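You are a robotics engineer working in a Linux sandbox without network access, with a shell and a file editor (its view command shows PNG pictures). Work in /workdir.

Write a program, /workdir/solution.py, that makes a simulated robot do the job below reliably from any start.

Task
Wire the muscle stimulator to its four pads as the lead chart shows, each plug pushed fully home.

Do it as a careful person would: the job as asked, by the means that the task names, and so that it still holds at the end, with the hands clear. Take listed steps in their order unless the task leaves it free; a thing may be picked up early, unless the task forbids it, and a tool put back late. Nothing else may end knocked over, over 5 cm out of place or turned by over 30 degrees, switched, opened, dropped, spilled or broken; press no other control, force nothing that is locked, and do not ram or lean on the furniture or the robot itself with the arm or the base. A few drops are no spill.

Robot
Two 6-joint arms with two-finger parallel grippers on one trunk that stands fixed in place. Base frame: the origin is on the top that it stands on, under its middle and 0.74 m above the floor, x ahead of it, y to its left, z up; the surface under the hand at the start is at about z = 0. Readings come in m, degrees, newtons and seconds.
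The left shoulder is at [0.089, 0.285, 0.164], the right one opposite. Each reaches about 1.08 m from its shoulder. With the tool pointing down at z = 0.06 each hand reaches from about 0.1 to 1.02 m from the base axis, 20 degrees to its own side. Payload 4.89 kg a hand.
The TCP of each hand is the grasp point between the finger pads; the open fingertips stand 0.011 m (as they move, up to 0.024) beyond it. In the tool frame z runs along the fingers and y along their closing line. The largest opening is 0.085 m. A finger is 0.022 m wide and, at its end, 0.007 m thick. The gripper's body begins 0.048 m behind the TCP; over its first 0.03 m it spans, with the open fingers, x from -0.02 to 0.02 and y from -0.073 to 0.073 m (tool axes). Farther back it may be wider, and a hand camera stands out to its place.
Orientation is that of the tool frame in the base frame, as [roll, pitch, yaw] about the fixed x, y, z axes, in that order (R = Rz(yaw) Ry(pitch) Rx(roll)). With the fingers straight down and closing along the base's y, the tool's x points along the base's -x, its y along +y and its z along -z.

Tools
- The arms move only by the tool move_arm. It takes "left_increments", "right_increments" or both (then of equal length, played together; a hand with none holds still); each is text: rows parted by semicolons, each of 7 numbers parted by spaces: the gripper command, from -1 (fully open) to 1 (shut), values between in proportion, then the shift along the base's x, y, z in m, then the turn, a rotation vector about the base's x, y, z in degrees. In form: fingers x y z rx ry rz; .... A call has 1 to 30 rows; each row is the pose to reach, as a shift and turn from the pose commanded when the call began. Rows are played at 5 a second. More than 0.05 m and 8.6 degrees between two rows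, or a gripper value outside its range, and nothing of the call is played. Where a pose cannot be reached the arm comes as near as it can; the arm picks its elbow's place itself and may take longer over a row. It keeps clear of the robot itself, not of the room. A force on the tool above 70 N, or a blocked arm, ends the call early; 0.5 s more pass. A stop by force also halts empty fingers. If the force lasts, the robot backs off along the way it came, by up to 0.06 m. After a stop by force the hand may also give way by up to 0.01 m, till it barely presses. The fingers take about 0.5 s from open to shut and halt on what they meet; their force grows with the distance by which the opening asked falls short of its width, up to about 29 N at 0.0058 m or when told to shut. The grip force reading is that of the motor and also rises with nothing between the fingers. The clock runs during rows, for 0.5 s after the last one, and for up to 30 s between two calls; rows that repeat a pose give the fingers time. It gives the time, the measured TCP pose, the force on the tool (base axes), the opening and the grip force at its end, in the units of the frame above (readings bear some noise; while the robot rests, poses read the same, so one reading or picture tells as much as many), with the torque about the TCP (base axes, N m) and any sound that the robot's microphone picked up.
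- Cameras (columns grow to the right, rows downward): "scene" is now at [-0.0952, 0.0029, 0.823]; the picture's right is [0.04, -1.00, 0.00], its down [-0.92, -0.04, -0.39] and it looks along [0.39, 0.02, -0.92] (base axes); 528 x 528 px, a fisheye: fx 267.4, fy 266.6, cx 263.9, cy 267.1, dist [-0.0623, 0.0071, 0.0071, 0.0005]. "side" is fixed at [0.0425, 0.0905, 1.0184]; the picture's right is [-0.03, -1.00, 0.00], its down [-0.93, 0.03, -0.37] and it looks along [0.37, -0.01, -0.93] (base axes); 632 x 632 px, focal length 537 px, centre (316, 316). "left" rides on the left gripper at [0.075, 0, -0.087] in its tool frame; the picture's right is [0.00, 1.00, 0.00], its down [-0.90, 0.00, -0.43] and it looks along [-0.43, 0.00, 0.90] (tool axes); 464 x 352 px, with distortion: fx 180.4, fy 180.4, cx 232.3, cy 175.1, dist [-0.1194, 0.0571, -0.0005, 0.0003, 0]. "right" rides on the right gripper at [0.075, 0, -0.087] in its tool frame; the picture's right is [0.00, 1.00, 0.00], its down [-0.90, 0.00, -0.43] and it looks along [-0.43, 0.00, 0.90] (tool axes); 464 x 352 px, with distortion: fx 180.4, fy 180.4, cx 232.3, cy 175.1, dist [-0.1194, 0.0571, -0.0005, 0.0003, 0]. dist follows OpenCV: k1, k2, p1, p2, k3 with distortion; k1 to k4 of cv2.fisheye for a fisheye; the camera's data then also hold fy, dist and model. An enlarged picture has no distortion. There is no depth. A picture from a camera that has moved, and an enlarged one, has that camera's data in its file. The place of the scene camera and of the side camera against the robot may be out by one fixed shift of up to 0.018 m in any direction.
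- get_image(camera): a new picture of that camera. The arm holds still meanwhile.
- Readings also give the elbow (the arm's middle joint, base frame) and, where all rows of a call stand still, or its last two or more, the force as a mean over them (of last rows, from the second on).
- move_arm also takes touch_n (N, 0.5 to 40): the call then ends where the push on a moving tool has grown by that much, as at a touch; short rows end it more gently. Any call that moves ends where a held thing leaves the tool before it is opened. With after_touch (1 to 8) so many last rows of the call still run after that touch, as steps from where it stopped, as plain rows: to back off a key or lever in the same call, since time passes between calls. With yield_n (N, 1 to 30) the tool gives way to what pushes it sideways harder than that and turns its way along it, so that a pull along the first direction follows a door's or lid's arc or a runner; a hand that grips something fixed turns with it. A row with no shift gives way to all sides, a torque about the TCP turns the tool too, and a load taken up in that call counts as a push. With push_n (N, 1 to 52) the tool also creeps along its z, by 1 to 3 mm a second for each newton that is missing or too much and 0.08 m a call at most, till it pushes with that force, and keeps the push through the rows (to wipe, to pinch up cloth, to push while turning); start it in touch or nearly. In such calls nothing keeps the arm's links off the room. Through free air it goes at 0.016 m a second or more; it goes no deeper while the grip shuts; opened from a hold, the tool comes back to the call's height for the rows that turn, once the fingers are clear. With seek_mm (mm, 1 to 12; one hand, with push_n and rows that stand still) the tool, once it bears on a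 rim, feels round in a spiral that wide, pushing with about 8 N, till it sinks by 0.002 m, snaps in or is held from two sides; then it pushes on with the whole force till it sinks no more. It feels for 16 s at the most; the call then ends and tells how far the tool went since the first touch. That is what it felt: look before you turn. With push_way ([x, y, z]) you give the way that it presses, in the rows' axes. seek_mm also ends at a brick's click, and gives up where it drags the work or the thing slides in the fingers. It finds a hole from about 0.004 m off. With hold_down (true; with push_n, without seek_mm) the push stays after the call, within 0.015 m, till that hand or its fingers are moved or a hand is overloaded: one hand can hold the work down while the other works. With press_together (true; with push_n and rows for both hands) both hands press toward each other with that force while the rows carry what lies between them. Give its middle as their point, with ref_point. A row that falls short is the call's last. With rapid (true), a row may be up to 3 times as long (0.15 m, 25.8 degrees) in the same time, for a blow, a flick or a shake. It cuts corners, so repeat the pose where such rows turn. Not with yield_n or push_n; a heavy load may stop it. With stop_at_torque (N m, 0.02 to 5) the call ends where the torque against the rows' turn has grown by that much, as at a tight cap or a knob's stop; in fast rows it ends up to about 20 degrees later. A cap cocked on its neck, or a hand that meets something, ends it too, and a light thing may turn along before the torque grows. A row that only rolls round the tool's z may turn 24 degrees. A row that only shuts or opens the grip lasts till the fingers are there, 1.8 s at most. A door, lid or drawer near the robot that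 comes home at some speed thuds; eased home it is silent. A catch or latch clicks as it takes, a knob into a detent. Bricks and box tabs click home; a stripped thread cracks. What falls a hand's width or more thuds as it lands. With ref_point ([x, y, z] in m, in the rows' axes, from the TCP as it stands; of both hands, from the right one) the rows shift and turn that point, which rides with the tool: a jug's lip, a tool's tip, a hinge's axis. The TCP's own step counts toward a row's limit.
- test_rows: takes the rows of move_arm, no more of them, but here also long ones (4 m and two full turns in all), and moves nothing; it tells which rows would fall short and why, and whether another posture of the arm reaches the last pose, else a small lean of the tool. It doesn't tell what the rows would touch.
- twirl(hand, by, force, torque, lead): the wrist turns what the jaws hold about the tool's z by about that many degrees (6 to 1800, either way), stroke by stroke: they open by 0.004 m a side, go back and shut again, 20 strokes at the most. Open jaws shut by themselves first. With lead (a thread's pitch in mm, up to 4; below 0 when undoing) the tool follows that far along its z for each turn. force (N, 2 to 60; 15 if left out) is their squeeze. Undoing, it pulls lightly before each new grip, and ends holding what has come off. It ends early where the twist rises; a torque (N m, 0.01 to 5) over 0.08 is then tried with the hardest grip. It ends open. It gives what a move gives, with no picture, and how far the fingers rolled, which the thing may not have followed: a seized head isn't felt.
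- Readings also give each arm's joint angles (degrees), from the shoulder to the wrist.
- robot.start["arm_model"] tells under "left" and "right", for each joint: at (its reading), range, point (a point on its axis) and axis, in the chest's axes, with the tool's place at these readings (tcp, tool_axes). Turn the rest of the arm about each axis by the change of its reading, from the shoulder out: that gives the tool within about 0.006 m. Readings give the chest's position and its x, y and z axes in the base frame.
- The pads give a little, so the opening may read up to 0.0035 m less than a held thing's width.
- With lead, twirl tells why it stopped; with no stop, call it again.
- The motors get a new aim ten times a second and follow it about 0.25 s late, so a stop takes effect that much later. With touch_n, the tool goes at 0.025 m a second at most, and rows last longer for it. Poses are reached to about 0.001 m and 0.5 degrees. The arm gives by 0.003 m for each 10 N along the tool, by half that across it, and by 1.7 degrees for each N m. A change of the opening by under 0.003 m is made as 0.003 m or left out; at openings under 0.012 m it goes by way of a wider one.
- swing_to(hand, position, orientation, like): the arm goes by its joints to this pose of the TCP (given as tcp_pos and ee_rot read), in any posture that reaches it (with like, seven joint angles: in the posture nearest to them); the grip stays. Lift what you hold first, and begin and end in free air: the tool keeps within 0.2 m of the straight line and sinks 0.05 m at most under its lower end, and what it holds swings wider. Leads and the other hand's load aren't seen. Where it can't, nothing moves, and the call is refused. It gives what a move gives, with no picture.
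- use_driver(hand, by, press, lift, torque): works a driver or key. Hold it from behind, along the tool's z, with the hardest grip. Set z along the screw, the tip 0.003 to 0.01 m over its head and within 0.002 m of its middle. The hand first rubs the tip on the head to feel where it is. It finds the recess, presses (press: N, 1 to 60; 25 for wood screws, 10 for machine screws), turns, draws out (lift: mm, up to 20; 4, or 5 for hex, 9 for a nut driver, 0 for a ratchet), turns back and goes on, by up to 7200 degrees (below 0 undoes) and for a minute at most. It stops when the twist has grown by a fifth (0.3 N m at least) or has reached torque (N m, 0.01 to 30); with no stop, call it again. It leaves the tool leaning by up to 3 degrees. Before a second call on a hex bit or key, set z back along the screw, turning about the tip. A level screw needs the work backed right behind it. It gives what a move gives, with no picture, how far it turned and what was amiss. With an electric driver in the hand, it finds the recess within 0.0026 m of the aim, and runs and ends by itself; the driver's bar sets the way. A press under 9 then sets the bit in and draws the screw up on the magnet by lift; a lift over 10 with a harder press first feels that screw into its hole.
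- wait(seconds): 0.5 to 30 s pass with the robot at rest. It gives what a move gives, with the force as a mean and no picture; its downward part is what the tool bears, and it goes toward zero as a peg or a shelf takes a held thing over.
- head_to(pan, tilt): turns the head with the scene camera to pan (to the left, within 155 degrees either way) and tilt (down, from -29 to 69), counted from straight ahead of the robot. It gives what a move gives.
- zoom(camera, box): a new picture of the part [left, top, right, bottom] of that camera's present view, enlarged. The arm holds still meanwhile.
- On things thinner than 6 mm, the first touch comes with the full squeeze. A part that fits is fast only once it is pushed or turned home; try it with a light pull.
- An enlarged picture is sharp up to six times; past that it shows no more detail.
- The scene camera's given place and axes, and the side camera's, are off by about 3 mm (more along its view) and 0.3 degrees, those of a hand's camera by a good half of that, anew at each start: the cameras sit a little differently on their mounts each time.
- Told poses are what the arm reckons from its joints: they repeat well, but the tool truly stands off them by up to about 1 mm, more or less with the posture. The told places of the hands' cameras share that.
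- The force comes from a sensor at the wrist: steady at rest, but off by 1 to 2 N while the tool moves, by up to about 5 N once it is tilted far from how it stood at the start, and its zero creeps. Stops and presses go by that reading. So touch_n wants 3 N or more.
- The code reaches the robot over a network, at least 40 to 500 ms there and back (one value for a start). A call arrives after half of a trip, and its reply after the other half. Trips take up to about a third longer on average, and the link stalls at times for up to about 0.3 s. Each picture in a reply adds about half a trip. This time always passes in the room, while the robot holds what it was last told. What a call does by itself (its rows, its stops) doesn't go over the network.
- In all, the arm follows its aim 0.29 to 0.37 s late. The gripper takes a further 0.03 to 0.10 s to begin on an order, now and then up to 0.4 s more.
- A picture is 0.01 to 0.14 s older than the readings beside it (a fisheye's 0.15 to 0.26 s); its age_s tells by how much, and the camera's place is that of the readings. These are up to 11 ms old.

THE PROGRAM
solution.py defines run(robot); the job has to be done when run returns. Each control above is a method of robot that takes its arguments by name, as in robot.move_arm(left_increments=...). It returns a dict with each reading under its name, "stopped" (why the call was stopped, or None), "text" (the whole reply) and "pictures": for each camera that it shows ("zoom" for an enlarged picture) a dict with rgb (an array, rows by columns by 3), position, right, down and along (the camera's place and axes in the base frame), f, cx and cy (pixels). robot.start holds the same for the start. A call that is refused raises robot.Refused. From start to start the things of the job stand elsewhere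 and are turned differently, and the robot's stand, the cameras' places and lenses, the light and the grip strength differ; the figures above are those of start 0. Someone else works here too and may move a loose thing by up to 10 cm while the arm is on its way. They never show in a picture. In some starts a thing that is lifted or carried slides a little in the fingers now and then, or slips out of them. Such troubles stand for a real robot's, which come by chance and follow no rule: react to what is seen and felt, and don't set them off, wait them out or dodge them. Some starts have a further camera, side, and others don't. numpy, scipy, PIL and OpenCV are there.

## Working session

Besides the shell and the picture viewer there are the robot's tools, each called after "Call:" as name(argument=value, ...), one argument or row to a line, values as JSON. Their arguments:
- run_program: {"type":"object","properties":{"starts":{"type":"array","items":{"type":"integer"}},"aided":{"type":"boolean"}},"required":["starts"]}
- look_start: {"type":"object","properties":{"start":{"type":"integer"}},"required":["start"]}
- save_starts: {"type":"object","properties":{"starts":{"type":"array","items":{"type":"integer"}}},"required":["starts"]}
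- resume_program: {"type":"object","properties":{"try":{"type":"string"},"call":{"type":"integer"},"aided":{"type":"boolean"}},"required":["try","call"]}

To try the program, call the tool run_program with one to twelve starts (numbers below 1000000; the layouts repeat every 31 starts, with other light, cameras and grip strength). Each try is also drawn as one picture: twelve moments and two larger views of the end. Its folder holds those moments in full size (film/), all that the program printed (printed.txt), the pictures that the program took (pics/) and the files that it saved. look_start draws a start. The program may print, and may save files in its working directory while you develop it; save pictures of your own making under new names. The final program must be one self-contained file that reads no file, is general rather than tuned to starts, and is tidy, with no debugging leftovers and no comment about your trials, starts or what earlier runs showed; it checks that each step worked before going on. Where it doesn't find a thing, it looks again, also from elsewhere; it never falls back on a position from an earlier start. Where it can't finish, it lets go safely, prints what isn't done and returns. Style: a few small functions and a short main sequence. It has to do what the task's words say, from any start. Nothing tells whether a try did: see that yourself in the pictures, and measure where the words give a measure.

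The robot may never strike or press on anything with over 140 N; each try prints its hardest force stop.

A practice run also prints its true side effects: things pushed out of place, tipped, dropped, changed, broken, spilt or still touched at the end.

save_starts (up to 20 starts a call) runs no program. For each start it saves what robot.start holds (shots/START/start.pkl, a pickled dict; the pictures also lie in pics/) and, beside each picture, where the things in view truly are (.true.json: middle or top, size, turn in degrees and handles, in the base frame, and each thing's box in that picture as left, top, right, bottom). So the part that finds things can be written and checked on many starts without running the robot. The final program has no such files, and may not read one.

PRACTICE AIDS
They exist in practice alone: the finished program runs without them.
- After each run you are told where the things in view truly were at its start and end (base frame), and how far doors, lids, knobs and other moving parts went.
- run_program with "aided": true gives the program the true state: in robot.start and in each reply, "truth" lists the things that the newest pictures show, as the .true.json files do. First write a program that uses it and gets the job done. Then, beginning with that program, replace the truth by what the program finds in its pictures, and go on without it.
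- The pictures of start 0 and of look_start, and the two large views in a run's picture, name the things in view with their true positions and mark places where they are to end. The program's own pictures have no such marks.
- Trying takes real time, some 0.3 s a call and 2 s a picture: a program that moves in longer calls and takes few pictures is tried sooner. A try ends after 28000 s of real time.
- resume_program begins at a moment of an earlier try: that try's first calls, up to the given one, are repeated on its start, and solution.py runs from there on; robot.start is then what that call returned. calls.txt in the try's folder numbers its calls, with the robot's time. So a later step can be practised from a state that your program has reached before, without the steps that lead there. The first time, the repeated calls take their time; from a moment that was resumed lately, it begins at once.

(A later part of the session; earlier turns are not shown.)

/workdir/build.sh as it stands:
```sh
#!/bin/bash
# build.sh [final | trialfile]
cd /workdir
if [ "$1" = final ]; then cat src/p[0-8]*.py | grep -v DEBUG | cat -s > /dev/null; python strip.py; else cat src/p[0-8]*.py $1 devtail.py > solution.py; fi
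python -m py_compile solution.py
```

```bash
cd /workdir && ls -d runs/012*; (python plan.py 1 0 5 6 9 > /tmp/a.txt 2>&1 &) ; python plan.py 2 3 4 7 8 > /tmp/b.txt 2>&1; sleep 10; cat /tmp/a.txt /tmp/b.txt
```

```text
runs/012_start0
runs/012_start1
runs/012_start10
runs/012_start2
runs/012_start3
runs/012_start4
runs/012_start5
runs/012_start6
runs/012_start7
runs/012_start8
runs/012_start9
start 1 [0.33, 0.16, 6.0] [0.37, 0.42, 9.0] order ['r', 'b', 'y', 'g']
   red move_lead right hang 0.25 land [0.12, 0.16, 60.0]       1.1s l-5/0 (22) g84 r41 0.7s
   blu plug_in left lean 48                                    0.5s l-5/0 (33) g58 r46 0.7s
   yel move_lead left hang 0.10 land [0.14, 0.02, -15.0]       8.3s r7/25 (43) g50 r37 0.6s
   gre move_lead left hang 0.24 land [0.12, 0.24, -75.0]       0.7s r7/10 (42) g46 r35 0.6s
start 0 [0.2, 0.09, -3.0] [0.38, 0.2, 6.0] order ['r', 'b', 'y', 'g']
   red plug_in right lean 48                                   0.9s r7/0 (44) g64 r45 2.1s
   blu plug_in right lean 48                                   0.4s l7/0 (44) g79 r36 0.6s
   yel move_lead left hang 0.25 land [0.36, -0.02, -90.0]      1.1s l7/0 (44) g68 r43 0.6s
   gre move_lead left hang 0.24 land [0.36, -0.02, -75.0]      0.8s l7/0 (44) g85 r43 0.6s
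start 5 [0.23, 0.16, 6.0] [0.31, 0.4, 3.0] order ['r', 'b', 'y', 'g']
   red its output is out of reach                              0.7s its output is out of reach 0.3s
   blu its output is out of reach                              0.5s its output is out of reach 0.4s
   yel move_lead left hang 0.24 land [0.44, 0.04, -45.0]       1.0s r-5/20 (32) g37 r34 1.7s
   gre move_lead left hang 0.24 land [0.44, 0.04, -45.0]       0.9s l7/30 (44) g86 r40 0.9s
start 6 [0.25, 0.26, 3.0] [0.3, 0.49, -3.0] order ['b', 'g', 'r', 'y']
   red plug_in left lean 42                                    0.8s l-5/-5 (02) g31 r47 1.7s
   blu its output is out of reach                              0.4s its output is out of reach 0.3s
   yel its output is out of reach                              0.5s its output is out of reach 0.3s
   gre move_lead left hang 0.23 land [0.38, 0.06, -15.0]       0.9s r-12/45 (11) g36 r34 1.3s
start 9 [0.27, -0.03, -6.0] [0.36, 0.22, 6.0] order ['g', 'r', 'b', 'y']
   red move_lead right hang 0.25 land [0.16, -0.22, 0.0]       1.0s r7/5 (44) g55 r44 2.3s
   blu move_lead right hang 0.23 land [0.42, -0.28, -15.0]     0.5s r7/0 (44) g63 r46 2.0s
   yel move_lead left hang 0.25 land [0.12, -0.24, 90.0]       1.4s l7/0 (44) g68 r47 0.7s
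   gre move_lead left hang 0.25 land [0.5, 0.2, 75.0]          3.2s l7/0 (44) g88 r43 0.6s
start 2 [0.3, 0.26, 6.0] [0.36, 0.5, -3.0] order ['b', 'g', 'r', 'y']
   red move_lead right hang 0.09 land [0.46, -0.06, 0.0]       3.7s l7/-5 (04) g76 r53 2.1s
   blu move_lead right hang 0.25 land [0.26, 0.04, -15.0]      3.3s l7/-20 (04) g55 r45 2.3s
   yel move_lead left hang 0.12 land [0.46, -0.08, 0.0]        1.1s l-5/-5 (04) g42 r43 1.0s
   gre move_lead left hang 0.10 land [0.46, -0.08, 0.0]        1.4s r-12/30 (32) g58 r36 0.8s
start 3 [0.18, 0.06, 18.0] [0.39, 0.2, -6.0] order ['g', 'r', 'b', 'y']
   red plug_in left lean 48                                    1.0s r7/0 (44) g59 r50 2.3s
   blu move_lead right hang 0.24 land [0.3, -0.14, -15.0]      0.7s r7/0 (44)the left arm has no clear way there 1.1s
   yel move_lead left hang 0.20 land [0.36, -0.12, -30.0]      0.8s l7/0 (44) g62 r43 0.6s
   gre move_lead left hang 0.25 land [0.3, -0.12, -15.0]       0.8s l7/0 (44) g92 r43 0.6s
start 4 [0.18, 0.22, -3.0] [0.37, 0.42, 9.0] order ['g', 'r', 'b', 'y']
   red move_lead left hang 0.22 land [0.36, 0.16, -60.0]       2.8s r7/25 (32) g46 r38 1.8s
   blu plug_in left lean 48                                    0.5s r7/15 (43) g37 r37 1.8s
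   yel move_lead left hang 0.17 land [0.12, -0.16, 45.0]       0.8s r7/25 (44) g55 r37 0.7s
   gre move_lead left hang 0.21 land [0.12, -0.14, 30.0]       1.0s r7/10 (43) g51 r35 0.8s
start 8 [0.35, 0.16, 0.0] [0.39, 0.41, 3.0] order ['r', 'b', 'y', 'g']
   red move_lead right hang 0.24 land [0.28, -0.04, 0.0]       1.0s r7/25 (33) g52 r34 2.2s
   blu move_lead right hang 0.24 land [0.46, -0.12, 0.0]       0.6s r7/30 (43) g44 r38 0.6s
   yel move_lead left hang 0.15 land [0.16, -0.08, 0.0]        0.7s r7/20 (44) g45 r36 0.6s
   gre move_lead left hang 0.25 land [0.5, -0.06, -30.0]       2.0s r7/10 (43) g48 r52 0.7s
```

```bash
cd /workdir && ./build.sh
```

```text
(no output)
```

Call:
run_program(
  starts=[11,0],
  aided=true,
)

```text
start 11: the program ran to its end; ended at 103 s after 75 calls; force stops 0; side effects: stim unit tipped; stim unit was pushed out of place; picture: runs/021_start11/film.png
truly, at the start (base frame, m): red lead middle [0.328, -0.045, 0.002]; red plug middle [0.185, -0.004, 0.006], turned -97.0 degrees; red plug middle [0.179, -0.05, 0.006], turned -97.0 degrees; blue lead middle [0.486, -0.162, 0.002]; blue plug middle [0.35, -0.1, 0.006], turned -106.0 degrees; blue plug middle [0.338, -0.144, 0.006], turned -106.0 degrees; yellow lead middle [0.453, 0.624, 0.002]; yellow plug middle [0.329, 0.707, 0.006], turned -115.0 degrees; yellow plug middle [0.309, 0.665, 0.006], turned -115.0 degrees; green lead middle [0.34, 0.429, 0.002]; green plug middle [0.2, 0.481, 0.006], turned -102.0 degrees; green plug middle [0.191, 0.437, 0.006], turned -102.0 degrees; lead chart middle [0.575, 0.189, 0.089], turned -85.0 degrees; muscle stimulator middle [0.336, 0.394, 0.038], turned -89.0 degrees; clear tube middle [0.345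, -0.225, 0.064], turned 180.0 degrees; pad board middle [0.261, 0.154, 0.014], turned -94.0 degrees
truly, at the end (base frame, m): red lead middle [0.33, -0.045, 0.002]; red plug middle [0.188, -0.002, 0.006], turned -96.0 degrees; red plug middle [0.179, -0.05, 0.006], turned -97.0 degrees; blue lead middle [0.486, -0.162, 0.002]; blue plug middle [0.35, -0.1, 0.006], turned -106.0 degrees; blue plug middle [0.338, -0.144, 0.006], turned -106.0 degrees; yellow lead middle [0.453, 0.624, 0.002]; yellow plug middle [0.329, 0.707, 0.006], turned -115.0 degrees; yellow plug middle [0.309, 0.665, 0.006], turned -115.0 degrees; green lead middle [0.127, 0.011, 0.007]; green plug middle [0.121, 0.128, 0.006], turned -167.0 degrees; green plug middle [0.141, 0.172, 0.006], turned 8.0 degrees
green lead: the left arm did not get there: stopped in row 3 (left hand): the held thing left the tool; the commanded pose is now the measured one
the pad board or the stimulator is not in view
the pad board or the stimulator is not in view
the pad board or the stimulator is not in view
the pad board or the stimulator is not in view
the pad board or the stimulator is not in view
the pad board or the stimulator is not in view
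Not done: [('red', ['pad', 'output']), ('blue', ['pad', 'output']), ('yellow', ['pad', 'output']), ('green', ['pad', 'output'])]

start 0: the program ran to its end; ended at 952 s after 493 calls; force stops 0; side effects: stim red lead is still touched; picture: runs/021_start0/film.png
truly, at the start (base frame, m): red lead middle [0.336, -0.224, 0.004]; red plug middle [0.204, -0.156, 0.006], turned -102.0 degrees; red plug middle [0.191, -0.2, 0.006], turned -96.0 degrees; blue lead middle [0.369, -0.201, 0.003]; blue plug middle [0.235, -0.242, 0.006], turned -51.0 degrees; blue plug middle [0.243, -0.296, 0.006], turned -70.0 degrees; yellow lead middle [0.317, 0.358, 0.002]; yellow plug middle [0.168, 0.355, 0.006], turned -79.0 degrees; yellow plug middle [0.177, 0.309, 0.006], turned -79.0 degrees; green lead middle [0.437, 0.442, 0.003]; green plug middle [0.29, 0.415, 0.006], turned -70.0 degrees; green plug middle [0.307, 0.37, 0.006], turned -73.0 degrees; lead chart middle [0.585, -0.091, 0.089], turned -85.0 degrees; muscle stimulator middle [0.37, 0.195, 0.037], turned -82.0 degrees; leaflet middle [0.881, -0.23, 0.133], turned 90.0 degrees
truly, at the end (base frame, m): red lead middle [0.172, 0.253, 0.042]; red plug middle [0.161, 0.133, 0.04], turned 13.0 degrees; red plug middle [0.313, 0.26, 0.036], turned 93.0 degrees; blue lead middle [0.264, 0.153, 0.027]; blue plug middle [0.23, 0.038, 0.04], turned -6.0 degrees; blue plug middle [0.315, 0.217, 0.036], turned -87.0 degrees; yellow lead middle [0.267, 0.079, 0.046]; yellow plug middle [0.156, 0.043, 0.04], turned -11.0 degrees; yellow plug middle [0.318, 0.172, 0.036], turned -87.0 degrees; green lead middle [0.298, 0.216, 0.059]; green plug middle [0.235, 0.128, 0.04], turned -5.0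 degrees; green plug middle [0.32, 0.129, 0.036], turned 93.0 degrees
green lead: the right arm did not get there: stopped in row 1 (left hand): the held thing left the tool; the commanded pose is now the measured one
```

```bash
cd /workdir; cat runs/021_start11/log.txt | cut -c1-210 | head -70
```

```text
1 t4 clear_the_view<run<run r [ 0.1406 -0.2059  0.6717] [-180, 0, -146] F [0.9, 0.3, 0.1] w 0.0259 0.0 
2 t6 clear_the_view<run<run l [0.284  0.4688 0.672 ] [-180, 0, -132] F [0.1, 1.0, -0.2] w 0.0262 0.0 
3 t8 clear_the_view<run<run r [-0.0393 -0.2135  0.672 ] [180, 0, -100] F [0.6, -0.1, 0.1] w 0.0259 0.0 
4 t13 clear_the_view<run<run l [-0.0397  0.2138  0.6717] [180, 0, 100] F [0.9, 0.0, 0.4] w 0.0262 0.0 
7 z001 look<look_over<look_at_chart scene real 25
8 z002 look<look_at_chart<read_wiring scene real 26
9 z003 look<look_over<read_wiring scene real 28
10 z004 look<look_over<read_wiring scene real 29
    ('pad', np.float32(0.8))
    ('output', np.float32(0.61))
11 z005 look<read_wiring<run scene real 32
    [[0.81 0.68 0.62 0.68]
 [0.67 0.89 0.73 0.87]
 [0.68 0.79 0.82 0.8 ]
 [0.68 0.88 0.74 0.93]]
    [[0.67 0.82 0.83 0.84]
 [0.65 0.86 0.74 0.89]
 [0.67 0.88 0.75 0.94]
 [0.81 0.72 0.64 0.71]]
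12 z006 look<look_over<survey scene real 33
13 z007 look<look_over<survey scene real 34
14 z008 look<look_over<survey scene real 36
    ('pad', np.float32(0.8))
    ('output', np.float32(0.61))
    ('pinch', 'left', array([ 0.4515,  0.403 ,  0.    , 60.    ]), -20, 0.25)
    ('landing', (array([  0.12,   0.22,   0.  , -90.  ]), 90))
    ('work', 'green', 'pad', 'move_lead', array([ 0.4515,  0.403 ,  0.    , 60.    ]), '')
15 t25 travel<move_lead<take_step l [0.4607 0.3365 0.2396] [-178, 14, 65] F [-0.3, -0.1, 0.4] w 0.0164 0.0 
16 t26 travel<move_lead<take_step l [0.4658 0.4275 0.1103] [-180, 20, 60] F [-0.4, 0.4, 0.8] w 0.0164 0.1 
17 z009 look<sight<move_lead left real 54
18 t28 come_down<move_lead<take_step l [0.446  0.4033 0.0466] [180, 20, 66] F [0.5, 0.0, 1.1] w 0.0164 0.0 
19 t30 come_down<move_lead<take_step l [0.4447 0.4    0.0268] [180, 20, 66] F [0.2, 0.3, 1.5] w 0.0164 0.1 stopped in row 6 (left hand): the force on the tool changed by as much as was asked; the commanded pose
20 t31 grip<take<move_lead l [0.4448 0.4    0.027 ] [180, 20, 66] F [-0.1, -0.3, 1.6] w 0.0024 24.5 
21 t34 move_lead<take_step<run l [0.4415 0.3993 0.0735] [-180, 20, 66] F [-5.3, -0.6, -7.4] w 0.0018 24.8 
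22 t35 move_lead<take_step<run l [0.4446 0.4004 0.1258] [180, 20, 65] F [0.2, -0.3, 0.1] w 0.0 18.6 stopped in row 3 (left hand): the held thing left the tool; the commanded pose is now the measured one
## green lead: the left arm did not get there: stopped in row 3 (left hand): the held thing left the tool; the commanded pose is now the measured one
23 t36 withdraw<take_step<run l [0.4445 0.4001 0.1554] [180, 20, 65] F [0.5, -0.1, -0.4] w 0.0 18.4 
24 t37 travel<withdraw<take_step l [0.444  0.4004 0.067 ] [180, 20, 66] F [0.8, 0.4, 0.7] w 0.0 18.7 
25 t40 withdraw<take_step<run l [0.4451 0.4001 0.0296] [180, 20, 66] F [0.5, -0.2, 0.8] w 0.0 19.0 
26 t41 grip<let_go<withdraw l [0.4452 0.4    0.0297] [180, 20, 66] F [0.5, 0.6, 0.5] w 0.0259 0.0 
27 t42 let_go<withdraw<take_step l [0.4503 0.4126 0.1282] [180, 20, 66] F [0.6, 0.4, -0.3] w 0.0259 0.1 
28 t47 travel<park<withdraw l [0.0633 0.1228 0.6077] [-177, -1, 93] F [0.5, 0.1, 0.1] w 0.0259 0.0 
29 t48 travel<park<withdraw l [-0.0391  0.2139  0.6718] [180, 0, 100] F [0.9, 0.1, -0.7] w 0.0259 0.0 
30 z010 look<look_over<survey scene real 112
31 z011 look<look_over<survey scene real 113
32 z012 look<look_over<survey scene real 115
    ('pad', np.float32(0.8))
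    ('output', np.float32(0.58))
    ('pinch', 'left', array([  0.4605,   0.4345,   0.    , 150.    ]), 0, 0.24976238708020074)
    ('landing', (array([  0.12,   0.22,   0.  , -90.  ]), 90))
    ('work', 'green', 'pad', 'move_lead', array([  0.4605,   0.4345,   0.    , 150.    ]), '')
33 t57 travel<move_lead<take_step l [0.4585 0.3126 0.2631] [177, 3, 142] F [0.4, 0.5, 0.1] w 0.0161 0.0 
34 t59 travel<move_lead<take_step l [0.4605 0.4345 0.1129] [-180, 0, 150] F [0.5, 0.3, 0.3] w 0.0161 0.1 
35 z013 look<sight<move_lead left real 135
36 t60 come_down<move_lead<take_step l [0.4503 0.4262 0.045 ] [-180, 0, 147] F [0.2, -0.2, 0.6] w 0.0161 0.1 
37 t63 come_down<move_lead<take_step l [0.4507 0.4262 0.0243] [-180, 0, 147] F [-0.1, 0.0, 1.6] w 0.0161 0.1 stopped in row 6 (left hand): the force on the tool changed by as much as was asked; the commanded po
38 t64 grip<take<move_lead l [0.4507 0.4262 0.0243] [-180, 0, 147] F [0.0, 0.2, 0.7] w 0.0021 24.6 
39 t66 move_lead<take_step<run l [0.4483 0.4259 0.0711] [-180, 0, 147] F [-5.9, -1.3, -7.7] w 0.0024 24.7 
40 t71 move_lead<take_step<run l [0.4599 0.4343 0.4636] [180, 0, 150] F [0.1, 0.7, -0.9] w 0.0021 25.3 
41 t76 move_lead<take_step<run l [0.1511 0.2398 0.4635] [180, 0, 14] F [0.3, 0.4, -0.1] w 0.0021 25.1 
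42 t80 move_lead<take_step<run l [0.1197 0.0219 0.1002] [-180, 0, 0] F [-0.4, 0.5, 0.2] w 0.0021 25.0 
43 t82 move_lead<take_step<run l [ 0.1198 -0.0498  0.0314] [-180, 0, 0] F [-0.2, 0.2, 1.1] w 0.0021 24.8 
44 t83 grip<let_go<move_lead l [ 0.1198 -0.0498  0.0324] [-180, 0, 0] F [-0.1, 0.8, 0.8] w 0.0161 0.2 
45 t84 let_go<move_lead<take_step l [ 0.1198 -0.0499  0.1326] [180, 0, 0] F [0.3, 0.3, 0.0] w 0.0161 0.1 
46 t89 travel<park<withdraw l [-0.0502  0.2829  0.6761] [179, 5, 95] F [0.5, 0.0, 0.7] w 0.0161 0.0 
47 t91 travel<park<withdraw l [-0.0391  0.2125  0.6717] [-180, 0, 100] F [0.2, 0.7, 0.2] w 0.0161 0.0 
48 z014 look<look_over<survey scene real 243
49 z015 look<look_over<survey scene real 244
50 z016 look<look_over<survey scene real 245
    ('pad', np.float32(0.8))
```

View /workdir/runs/021_start11/film.png

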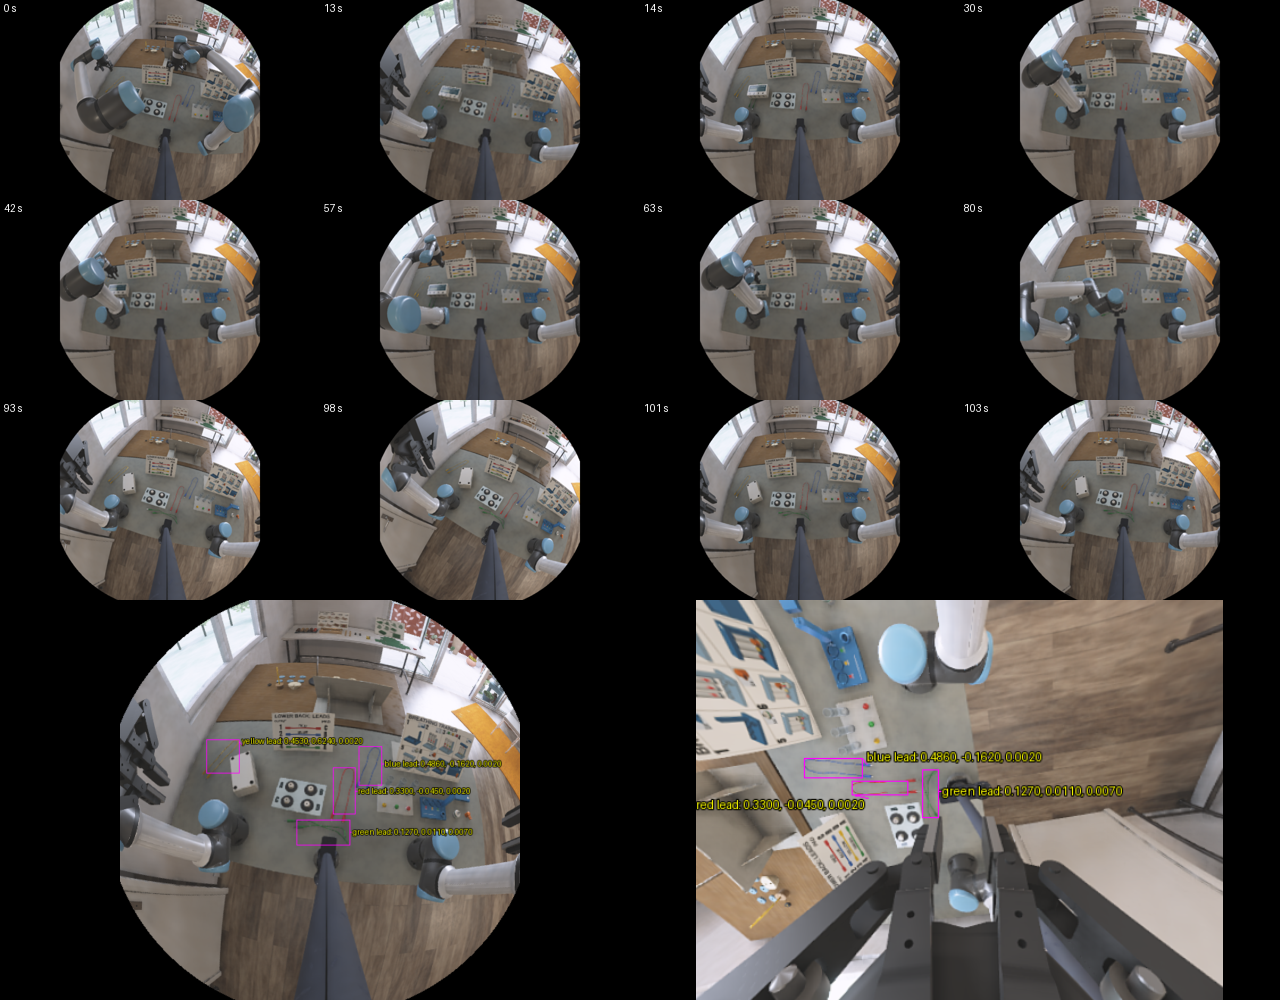

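View /workdir/runs/021_start0/film.png

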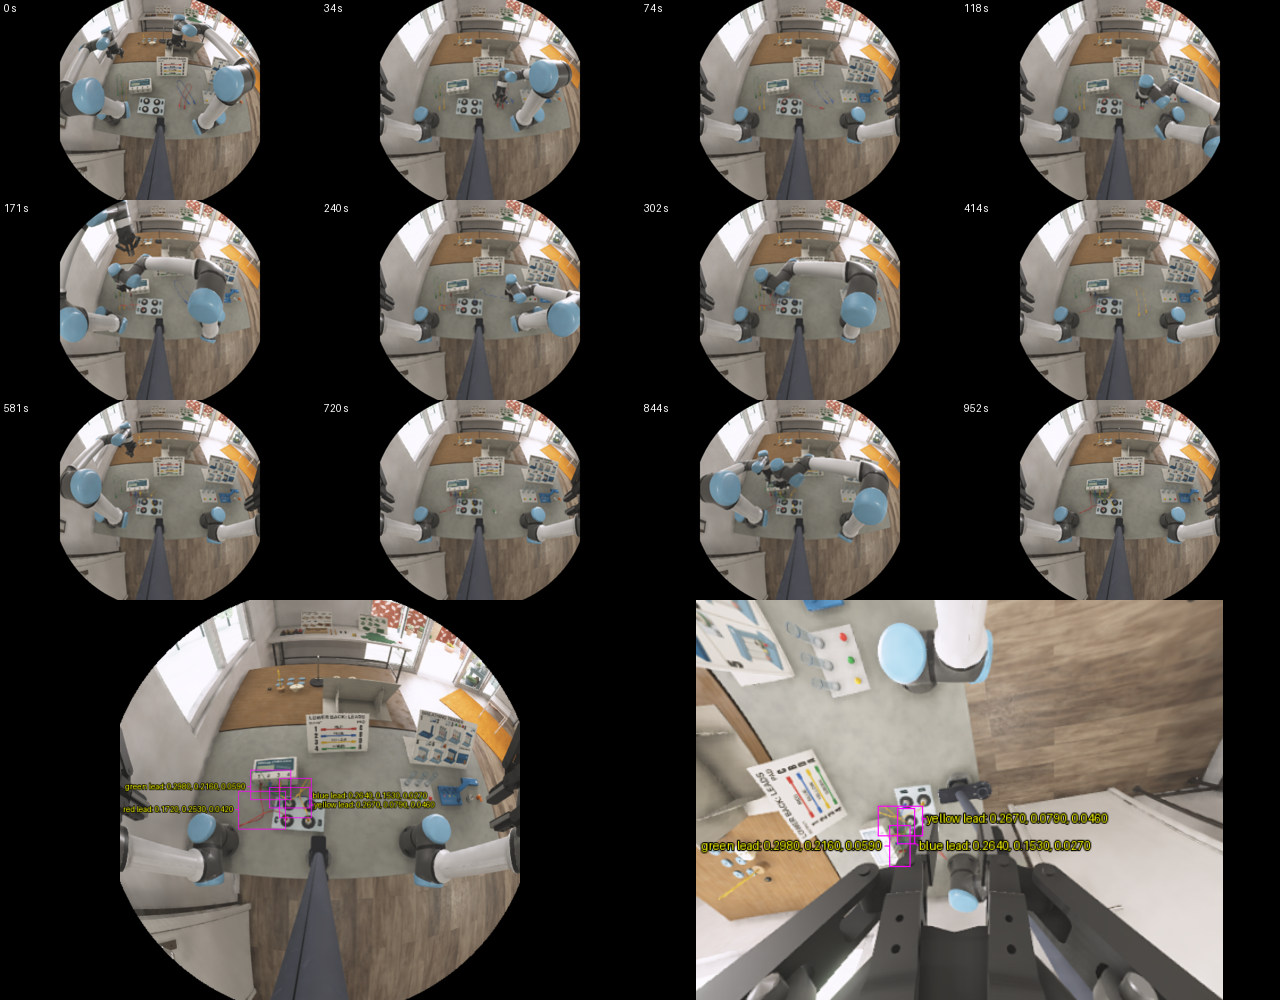

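```bash
cd /workdir && grep -v "look<\|('pad'\|('output'\|('flat'\|('plug'" runs/021_start0/log.txt | sed 's/stopped in row.*hand): //; s/; the commanded.*//; s/the force on the tool changed by as much as was asked/TOUCH/' | cut -c1-170 | sed -n '12,135p'
```

```text
 [0.81 0.71 0.64 0.7 ]]
    ('work', 'red', 'pad', 'plug_in', array([  0.21 ,  -0.155,   0.   , 170.   ]), ('right', 48))
15 t28 travel<pick_plug<plug_in r [ 0.3003 -0.1384  0.1325] [178, -44, 180] F [-0.4, 1.4, 0.3] w 0.0262 0.1 
16 t30 travel<pick_plug<plug_in r [ 0.2907 -0.1694  0.0844] [-180, -48, 170] F [-0.1, 1.5, 0.2] w 0.0262 0.0 
18 t32 come_down<pick_plug<plug_in r [ 0.2285 -0.1623  0.0419] [180, -48, 170] F [0.1, 1.9, 0.1] w 0.0262 0.0 
19 t34 come_down<pick_plug<plug_in r [ 0.2192 -0.1601  0.0246] [180, -48, 170] F [-0.1, 1.6, -0.1] w 0.0262 0.1 
    ('hold', array([-0.006 , -0.    ,  0.0243]), array([0.6422, 0.    , 0.7666]))
21 t36 grip<take<pick_plug r [ 0.2192 -0.1602  0.0247] [180, -48, 170] F [0.0, 1.6, 0.1] w 0.0122 29.3 
22 t38 pick_plug<plug_in<take_step r [ 0.2193 -0.1603  0.1044] [180, -48, 170] F [-0.4, 1.6, -0.7] w 0.0122 29.0 
24 t44 travel<carry<plug_in r [0.1639 0.0586 0.2013] [180, 40, -90] F [0.6, 0.6, -0.3] w 0.0122 28.7 
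26 t46 take_aim<plug_in<take_step r [0.1622 0.1135 0.1096] [180, 40, -90] F [0.6, 0.6, 0.1] w 0.0122 28.7 
29 t49 plug_in<take_step<run r [0.161  0.1137 0.0829] [180, 40, -90] F [0.1, 0.8, 0.0] w 0.0122 28.5 
30 t50 find_hole<plug_in<take_step r [0.1614 0.1136 0.074 ] [180, 40, -90] F [0.3, 0.5, 0.3] w 0.0122 29.0 
31 t52 find_hole<plug_in<take_step r [0.161  0.1133 0.0705] [180, 40, -90] F [0.5, 0.8, 1.2] w 0.0122 28.5 TOUCH
    ('peck', (0, 0), 0.2, (array([-0.0059, -0.0022,  0.0245]), array([0.6422, 0.    , 0.7666])))
32 t53 find_hole<plug_in<take_step r [0.1611 0.1147 0.0758] [180, 40, -90] F [0.5, 0.7, -0.1] w 0.0122 28.1 
33 t54 find_hole<plug_in<take_step r [0.1612 0.1157 0.074 ] [180, 40, -90] F [0.7, 0.5, -0.2] w 0.0122 28.9 
34 t57 find_hole<plug_in<take_step r [0.1613 0.1162 0.0654] [-180, 40, -90] F [-0.4, 2.8, 6.7] w 0.0122 29.1 
    ('peck', (0, 1.6), 5.3, (array([-0.0059, -0.0022,  0.0245]), array([0.6422, 0.    , 0.7666])))
35 t58 push_home<plug_in<take_step r [0.1613 0.1162 0.0603] [-180, 42, -90] F [-1.6, -1.8, 24.4] w 0.0122 28.2 
    ('pushed', 10.0, -24.4)
36 t60 push_home<plug_in<take_step r [0.1612 0.1159 0.0599] [-180, 41, -90] F [0.3, 0.1, -1.5] w 0.0122 29.2 
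    ('resid', array([-3.5336, -0.1066,  2.747 ]))
    790.1
38 t61 grip<let_go<plug_in r [0.1614 0.1164 0.0605] [-180, 41, -90] F [0.3, 0.8, 0.5] w 0.0255 0.0 
39 t63 let_go<plug_in<take_step r [0.1608 0.0898 0.1512] [-180, 41, -90] F [0.5, 1.2, 0.0] w 0.0255 0.2 
40 t69 travel<park<withdraw r [ 0.0701 -0.0681  0.6104] [176, 9, -111] F [0.1, 0.7, 0.1] w 0.0255 0.0 
41 t71 travel<park<withdraw r [-0.0397 -0.2129  0.6721] [-180, 0, -100] F [0.4, 0.2, -0.2] w 0.0255 0.0 
    ('seat', 'red', 0.63, 6.3)
    ('work', 'red', 'pad', 'push_again', array([0.1654, 0.1389, 0.028 ]), '')
46 t80 travel<carry<push_again r [0.0835 0.0514 0.461 ] [173, 23, -98] F [0.1, 0.6, 0.4] w 0.0255 0.0 
47 t84 travel<carry<push_again r [0.1632 0.0585 0.2009] [-180, 40, -90] F [0.3, 0.7, 0.6] w 0.0255 0.0 
49 t86 take_aim<push_again<take_step r [0.1616 0.1152 0.1101] [-180, 40, -90] F [0.2, 0.4, 0.1] w 0.0255 0.0 
51 t88 push_again<take_step<run r [0.1615 0.0892 0.0933] [-180, 40, -90] F [0.6, 1.4, 0.0] w 0.0255 0.0 
52 t91 push_again<take_step<run r [0.1616 0.1145 0.0626] [-180, 40, -90] F [0.4, 0.3, 0.5] w 0.0255 0.1 
53 t92 grip<push_again<take_step r [0.1616 0.1145 0.0628] [-180, 40, -90] F [1.0, 0.3, 1.2] w 0.0122 29.5 
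54 t94 push_home<push_again<take_step r [0.1611 0.1143 0.0566] [-180, 41, -90] F [-0.7, -1.2, 14.2] w 0.0122 28.5 
    ('pushed', 13.6, -14.2)
55 t96 push_home<push_again<take_step r [0.1611 0.1143 0.0571] [-180, 41, -90] F [0.7, -0.1, 0.2] w 0.0122 28.6 
    ('resid', array([-0.8139,  0.4658,  0.1091]))
    790.1
57 t98 grip<let_go<push_again r [0.1611 0.1143 0.0571] [-180, 41, -90] F [0.4, 1.0, 0.5] w 0.0255 0.1 
58 t100 let_go<push_again<take_step r [0.1609 0.088  0.1475] [-180, 41, -90] F [0.4, 1.0, -0.4] w 0.0255 0.0 
59 t106 travel<park<withdraw r [ 0.0849 -0.0387  0.59  ] [176, 11, -111] F [0.9, 0.6, 0.3] w 0.0255 0.1 
60 t108 travel<park<withdraw r [-0.0402 -0.2135  0.672 ] [-180, 0, -100] F [0.3, 0.0, 0.1] w 0.0255 0.1 
    ('seat', 'red', 0.65, 0.8)
    ('work', 'red', 'output', 'plug_in', array([  0.186 ,  -0.1925,   0.    , 260.    ]), ('right', 7))
65 t118 travel<pick_plug<plug_in r [ 0.1895 -0.1735  0.1146] [-180, -7, -100] F [0.3, 0.2, 0.3] w 0.0255 0.1 
67 t120 come_down<pick_plug<plug_in r [ 0.1867 -0.183   0.0473] [180, -7, -103] F [0.1, 0.3, 0.1] w 0.0255 0.1 
68 t122 come_down<pick_plug<plug_in r [ 0.1875 -0.184   0.0249] [180, -7, -103] F [0.4, 0.3, 0.4] w 0.0255 0.1 
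    ('hold', array([0.0062, 0.    , 0.022 ]), array([0.9939, 0.    , 0.1102]))
70 t124 grip<take<pick_plug r [ 0.1877 -0.1838  0.0253] [-180, -7, -103] F [0.7, 0.0, 1.7] w 0.0122 28.3 
71 t126 pick_plug<plug_in<take_step r [ 0.1867 -0.1837  0.1053] [180, -7, -103] F [0.2, 0.3, -0.7] w 0.0122 28.7 
73 t131 travel<carry<plug_in r [0.201  0.1748 0.3458] [180, -6, 6] F [0.1, -0.1, 0.2] w 0.0122 29.4 
74 t134 travel<carry<plug_in r [0.3287 0.2635 0.1971] [180, -6, 6] F [0.3, -0.1, 0.0] w 0.0122 29.2 
76 t136 take_aim<plug_in<take_step r [0.2945 0.2499 0.1236] [-180, -6, 8] F [0.4, 0.1, 0.1] w 0.0122 29.1 
79 t139 plug_in<take_step<run r [0.2572 0.2453 0.0555] [180, -6, 8] F [0.3, -0.1, 0.1] w 0.0122 28.9 
80 t145 travel<brace<plug_in l [0.3842 0.1252 0.3921] [172, -19, -134] F [0.0, 0.5, 1.3] w 0.0049 0.0 
81 t148 travel<brace<plug_in l [0.4448 0.159  0.1591] [148, -16, -85] F [-1.2, 0.7, 0.7] w 0.0049 0.1 
82 t150 brace<plug_in<take_step l [0.4153 0.1423 0.1103] [149, -17, -85] F [-0.6, 0.5, 0.4] w 0.0049 0.0 
83 t153 brace<plug_in<take_step l [0.419  0.1421 0.0961] [149, -17, -85] F [4.1, -3.3, 23.5] w 0.008 5.8 
84 t154 find_hole<plug_in<take_step r [0.266  0.2468 0.0558] [180, -6, 8] F [-0.1, 0.0, 0.2] w 0.0122 28.9 
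85 t156 find_hole<plug_in<take_step r [0.2756 0.2481 0.056 ] [-180, -6, 8] F [-4.6, 0.6, 1.5] w 0.0122 28.8 
    ('peck', (0, 0), 6.6, (array([ 0.0074, -0.0018,  0.0221]), array([0.9939, 0.    , 0.1102])))
86 t158 push_home<plug_in<take_step r [0.2835 0.2498 0.0559] [180, -6, 8] F [-16.5, -0.6, -0.3] w 0.0122 28.6 
    ('pushed', 14.4, -16.4)
87 t159 push_home<plug_in<take_step r [0.2835 0.2498 0.0559] [-180, -6, 8] F [-1.2, 0.5, -0.7] w 0.0122 29.3 
    ('resid', array([ 0.4   , -0.6683,  0.0151]))
    794.7
89 t161 grip<let_go<plug_in r [0.2835 0.2498 0.056 ] [-180, -6, 8] F [0.1, 0.2, 0.1] w 0.0262 0.2 
90 t163 let_go<plug_in<take_step r [0.2789 0.249  0.1556] [-180, -6, 8] F [0.6, 0.1, -0.3] w 0.0262 0.0 
91 t165 unbrace<withdraw<take_step l [0.4445 0.1606 0.1547] [149, -17, -85] F [-1.2, 0.6, 1.1] w 0.0049 0.0 
92 t171 travel<park<unbrace l [0.3003 0.1413 0.5031] [180, -14, -154] F [0.1, 0.1, 1.5] w 0.0049 0.1 
93 t175 travel<park<unbrace l [-0.04    0.2135  0.6714] [180, 0, 100] F [0.4, 0.4, 1.3] w 0.0049 0.1 
94 t180 travel<park<withdraw r [-0.0284 -0.1748  0.6621] [-180, 0, -95] F [0.6, 0.3, 0.0] w 0.0262 0.0 
95 t181 travel<park<withdraw r [-0.0393 -0.2135  0.672 ] [-180, 0, -100] F [0.4, 0.6, 0.4] w 0.0262 0.0 
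    ('seat', 'red', 0.66, 0.3)
    ('seat', 'red', 0.74, -0.5)
    ('work', 'blue', 'pad', 'plug_in', array([  0.2385,  -0.2375,   0.    , 220.    ]), ('right', 48))
101 t191 travel<pick_plug<plug_in r [ 0.3012 -0.1849  0.0836] [180, -48, -140] F [-0.2, 0.8, -0.9] w 0.0262 0.0 
103 t194 come_down<pick_plug<plug_in r [ 0.2523 -0.2257  0.0419] [-180, -48, -138] F [-0.2, 0.7, -0.1] w 0.0262 0.1 
104 t196 come_down<pick_plug<plug_in r [ 0.2447 -0.2321  0.0241] [-180, -48, -137] F [-0.1, 1.0, 0.1] w 0.0262 0.1 
    ('hold', array([-0.0059, -0.    ,  0.0233]), array([ 0.6572, -0.    ,  0.7538]))
106 t198 grip<take<pick_plug r [ 0.2449 -0.2319  0.0244] [-180, -48, -137] F [-0.1, 0.8, 0.7] w 0.0122 29.3 
107 t199 pick_plug<plug_in<take_step r [ 0.2443 -0.232   0.1043] [-180, -48, -137] F [-0.3, 0.7, -0.9] w 0.0122 28.9 
109 t205 travel<carry<plug_in r [ 0.2322 -0.0344  0.2002] [-180, 41, -90] F [0.8, 0.5, 0.0] w 0.0118 29.3 
111 t207 take_aim<plug_in<take_step r [0.2294 0.021  0.1093] [-180, 41, -90] F [0.5, 0.4, 0.4] w 0.0118 28.8 
114 t209 plug_in<take_step<run r [0.2296 0.0209 0.0824] [180, 41, -90] F [0.7, 0.5, 0.1] w 0.0118 28.8 
115 t211 find_hole<plug_in<take_step r [0.2296 0.0209 0.0736] [180, 41, -90] F [0.5, 0.6, 0.6] w 0.0118 28.4 
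116 t213 find_hole<plug_in<take_step r [0.2295 0.0206 0.0634] [180, 41, -90] F [1.0, 0.5, 3.0] w 0.0118 28.9 
    ('peck', (0, 0), 7.2, (array([-0.0053, -0.0024,  0.024 ]), array([ 0.6572, -0.    ,  0.7538])))
117 t214 push_home<plug_in<take_step r [0.2293 0.0199 0.0556] [-180, 42, -90] F [-0.2, -0.5, 16.3] w 0.0118 29.3 
    ('pushed', 14.7, -16.3)
118 t216 push_home<plug_in<take_step r [0.2293 0.0198 0.0556] [-180, 42, -90] F [1.1, 1.1, 1.6] w 0.0118 28.5 
    ('resid', array([ 0.6672,  0.1774, -0.1637]))
    790.1
120 t218 grip<let_go<plug_in r [0.2293 0.0198 0.0556] [-180, 42, -90] F [0.9, 0.8, 0.4] w 0.0255 0.1 
121 t219 let_go<plug_in<take_step r [ 0.2287 -0.0074  0.146 ] [-180, 42, -90] F [0.6, 0.6, 0.0] w 0.0255 0.1 
122 t224 travel<park<withdraw r [-0.0185 -0.1372  0.6386] [177, 3, -100] F [0.3, 0.7, 0.1] w 0.0255 0.0 
123 t226 travel<park<withdraw r [-0.0396 -0.2135  0.6721] [180, 0, -100] F [0.3, 0.4, -0.3] w 0.0255 0.1 
    ('seat', 'red', 0.67, 0.3)
    ('seat', 'blue', 0.71, 0.8)
    ('seat', 'red', 0.75, -0.5)
    ('work', 'blue', 'output', 'plug_in', array([  0.2625,  -0.2945,   0.    , 250.    ]), ('right', 16))
129 t236 travel<pick_plug<plug_in r [ 0.2747 -0.2607  0.1128] [180, -16, -110] F [0.5, 0.4, -0.1] w 0.0255 0.1 
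131 t238 come_down<pick_plug<plug_in r [ 0.2638 -0.2797  0.0477] [180, -16, -104] F [0.3, 0.2, 0.0] w 0.0255 0.0 
132 t240 come_down<pick_plug<plug_in r [ 0.2629 -0.2826  0.026 ] [-180, -16, -104] F [-0.2, 0.8, 1.1] w 0.0258 0.2 
    ('hold', array([ 0.0046, -0.    ,  0.0238]), array([0.9678, 0.    , 0.2519]))
134 t242 grip<take<pick_plug r [ 0.2631 -0.2825  0.0266] [-180, -16, -104] F [0.2, 0.3, 2.4] w 0.0122 28.7 
135 t244 pick_plug<plug_in<take_step r [ 0.2631 -0.2826  0.1059] [-180, -16, -104] F [0.4, -0.1, -0.3] w 0.0122 29.0 
137 t250 travel<carry<plug_in r [0.2599 0.0891 0.3489] [-180, -15, 6] F [0.6, -0.5, -0.5] w 0.0122 28.5 
138 t252 travel<carry<plug_in r [0.3326 0.2189 0.1979] [-180, -14, 6] F [0.9, -0.7, -0.5] w 0.0122 28.6 
140 t254 take_aim<plug_in<take_step r [0.3    0.2064 0.124 ] [180, -14, 8] F [0.8, -0.3, 0.0] w 0.0122 29.5 
143 t257 plug_in<take_step<run r [0.2624 0.2022 0.0559] [180, -14, 8] F [0.6, -0.4, 0.1] w 0.0122 29.1 
144 t263 travel<brace<plug_in l [0.3021 0.0917 0.4085] [163, -10, -129] F [-0.5, -0.1, 1.7] w 0.0049 0.0 
145 t266 travel<brace<plug_in l [0.4516 0.1355 0.1591] [145, 0, -90] F [-0.8, 0.7, 2.2] w 0.0049 0.1 
146 t268 brace<plug_in<take_step l [0.4171 0.1353 0.1103] [145, 0, -90] F [-1.4, 0.1, 2.2] w 0.0049 0.1 
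147 t270 brace<plug_in<take_step l [0.4205 0.1352 0.094 ] [145, 0, -90] F [1.5, -2.1, 23.5] w 0.0065 1.7 
148 t272 find_hole<plug_in<take_step r [0.271  0.2035 0.0564] [180, -14, 8] F [0.0, -0.3, -0.2] w 0.0122 29.1 
149 t274 find_hole<plug_in<take_step r [0.2741 0.2042 0.0564] [-180, -14, 8] F [-0.7, -0.6, -0.4] w 0.0122 29.0 TOUCH
    ('peck', (0, 0), 0.2, (array([ 0.0058, -0.002 ,  0.0241]), array([0.9678, 0.    , 0.2519])))
150 t275 find_hole<plug_in<take_step r [0.2688 0.2031 0.0568] [-180, -15, 8] F [0.5, 0.0, -0.2] w 0.0122 28.7 
151 t276 find_hole<plug_in<take_step r [0.2707 0.2034 0.0549] [-180, -15, 8] F [0.4, -0.4, -0.2] w 0.0122 29.2 
152 t278 find_hole<plug_in<take_step r [0.2739 0.2041 0.055 ] [-180, -15, 8] F [-0.7, -0.4, 0.5] w 0.0122 28.7 TOUCH
```

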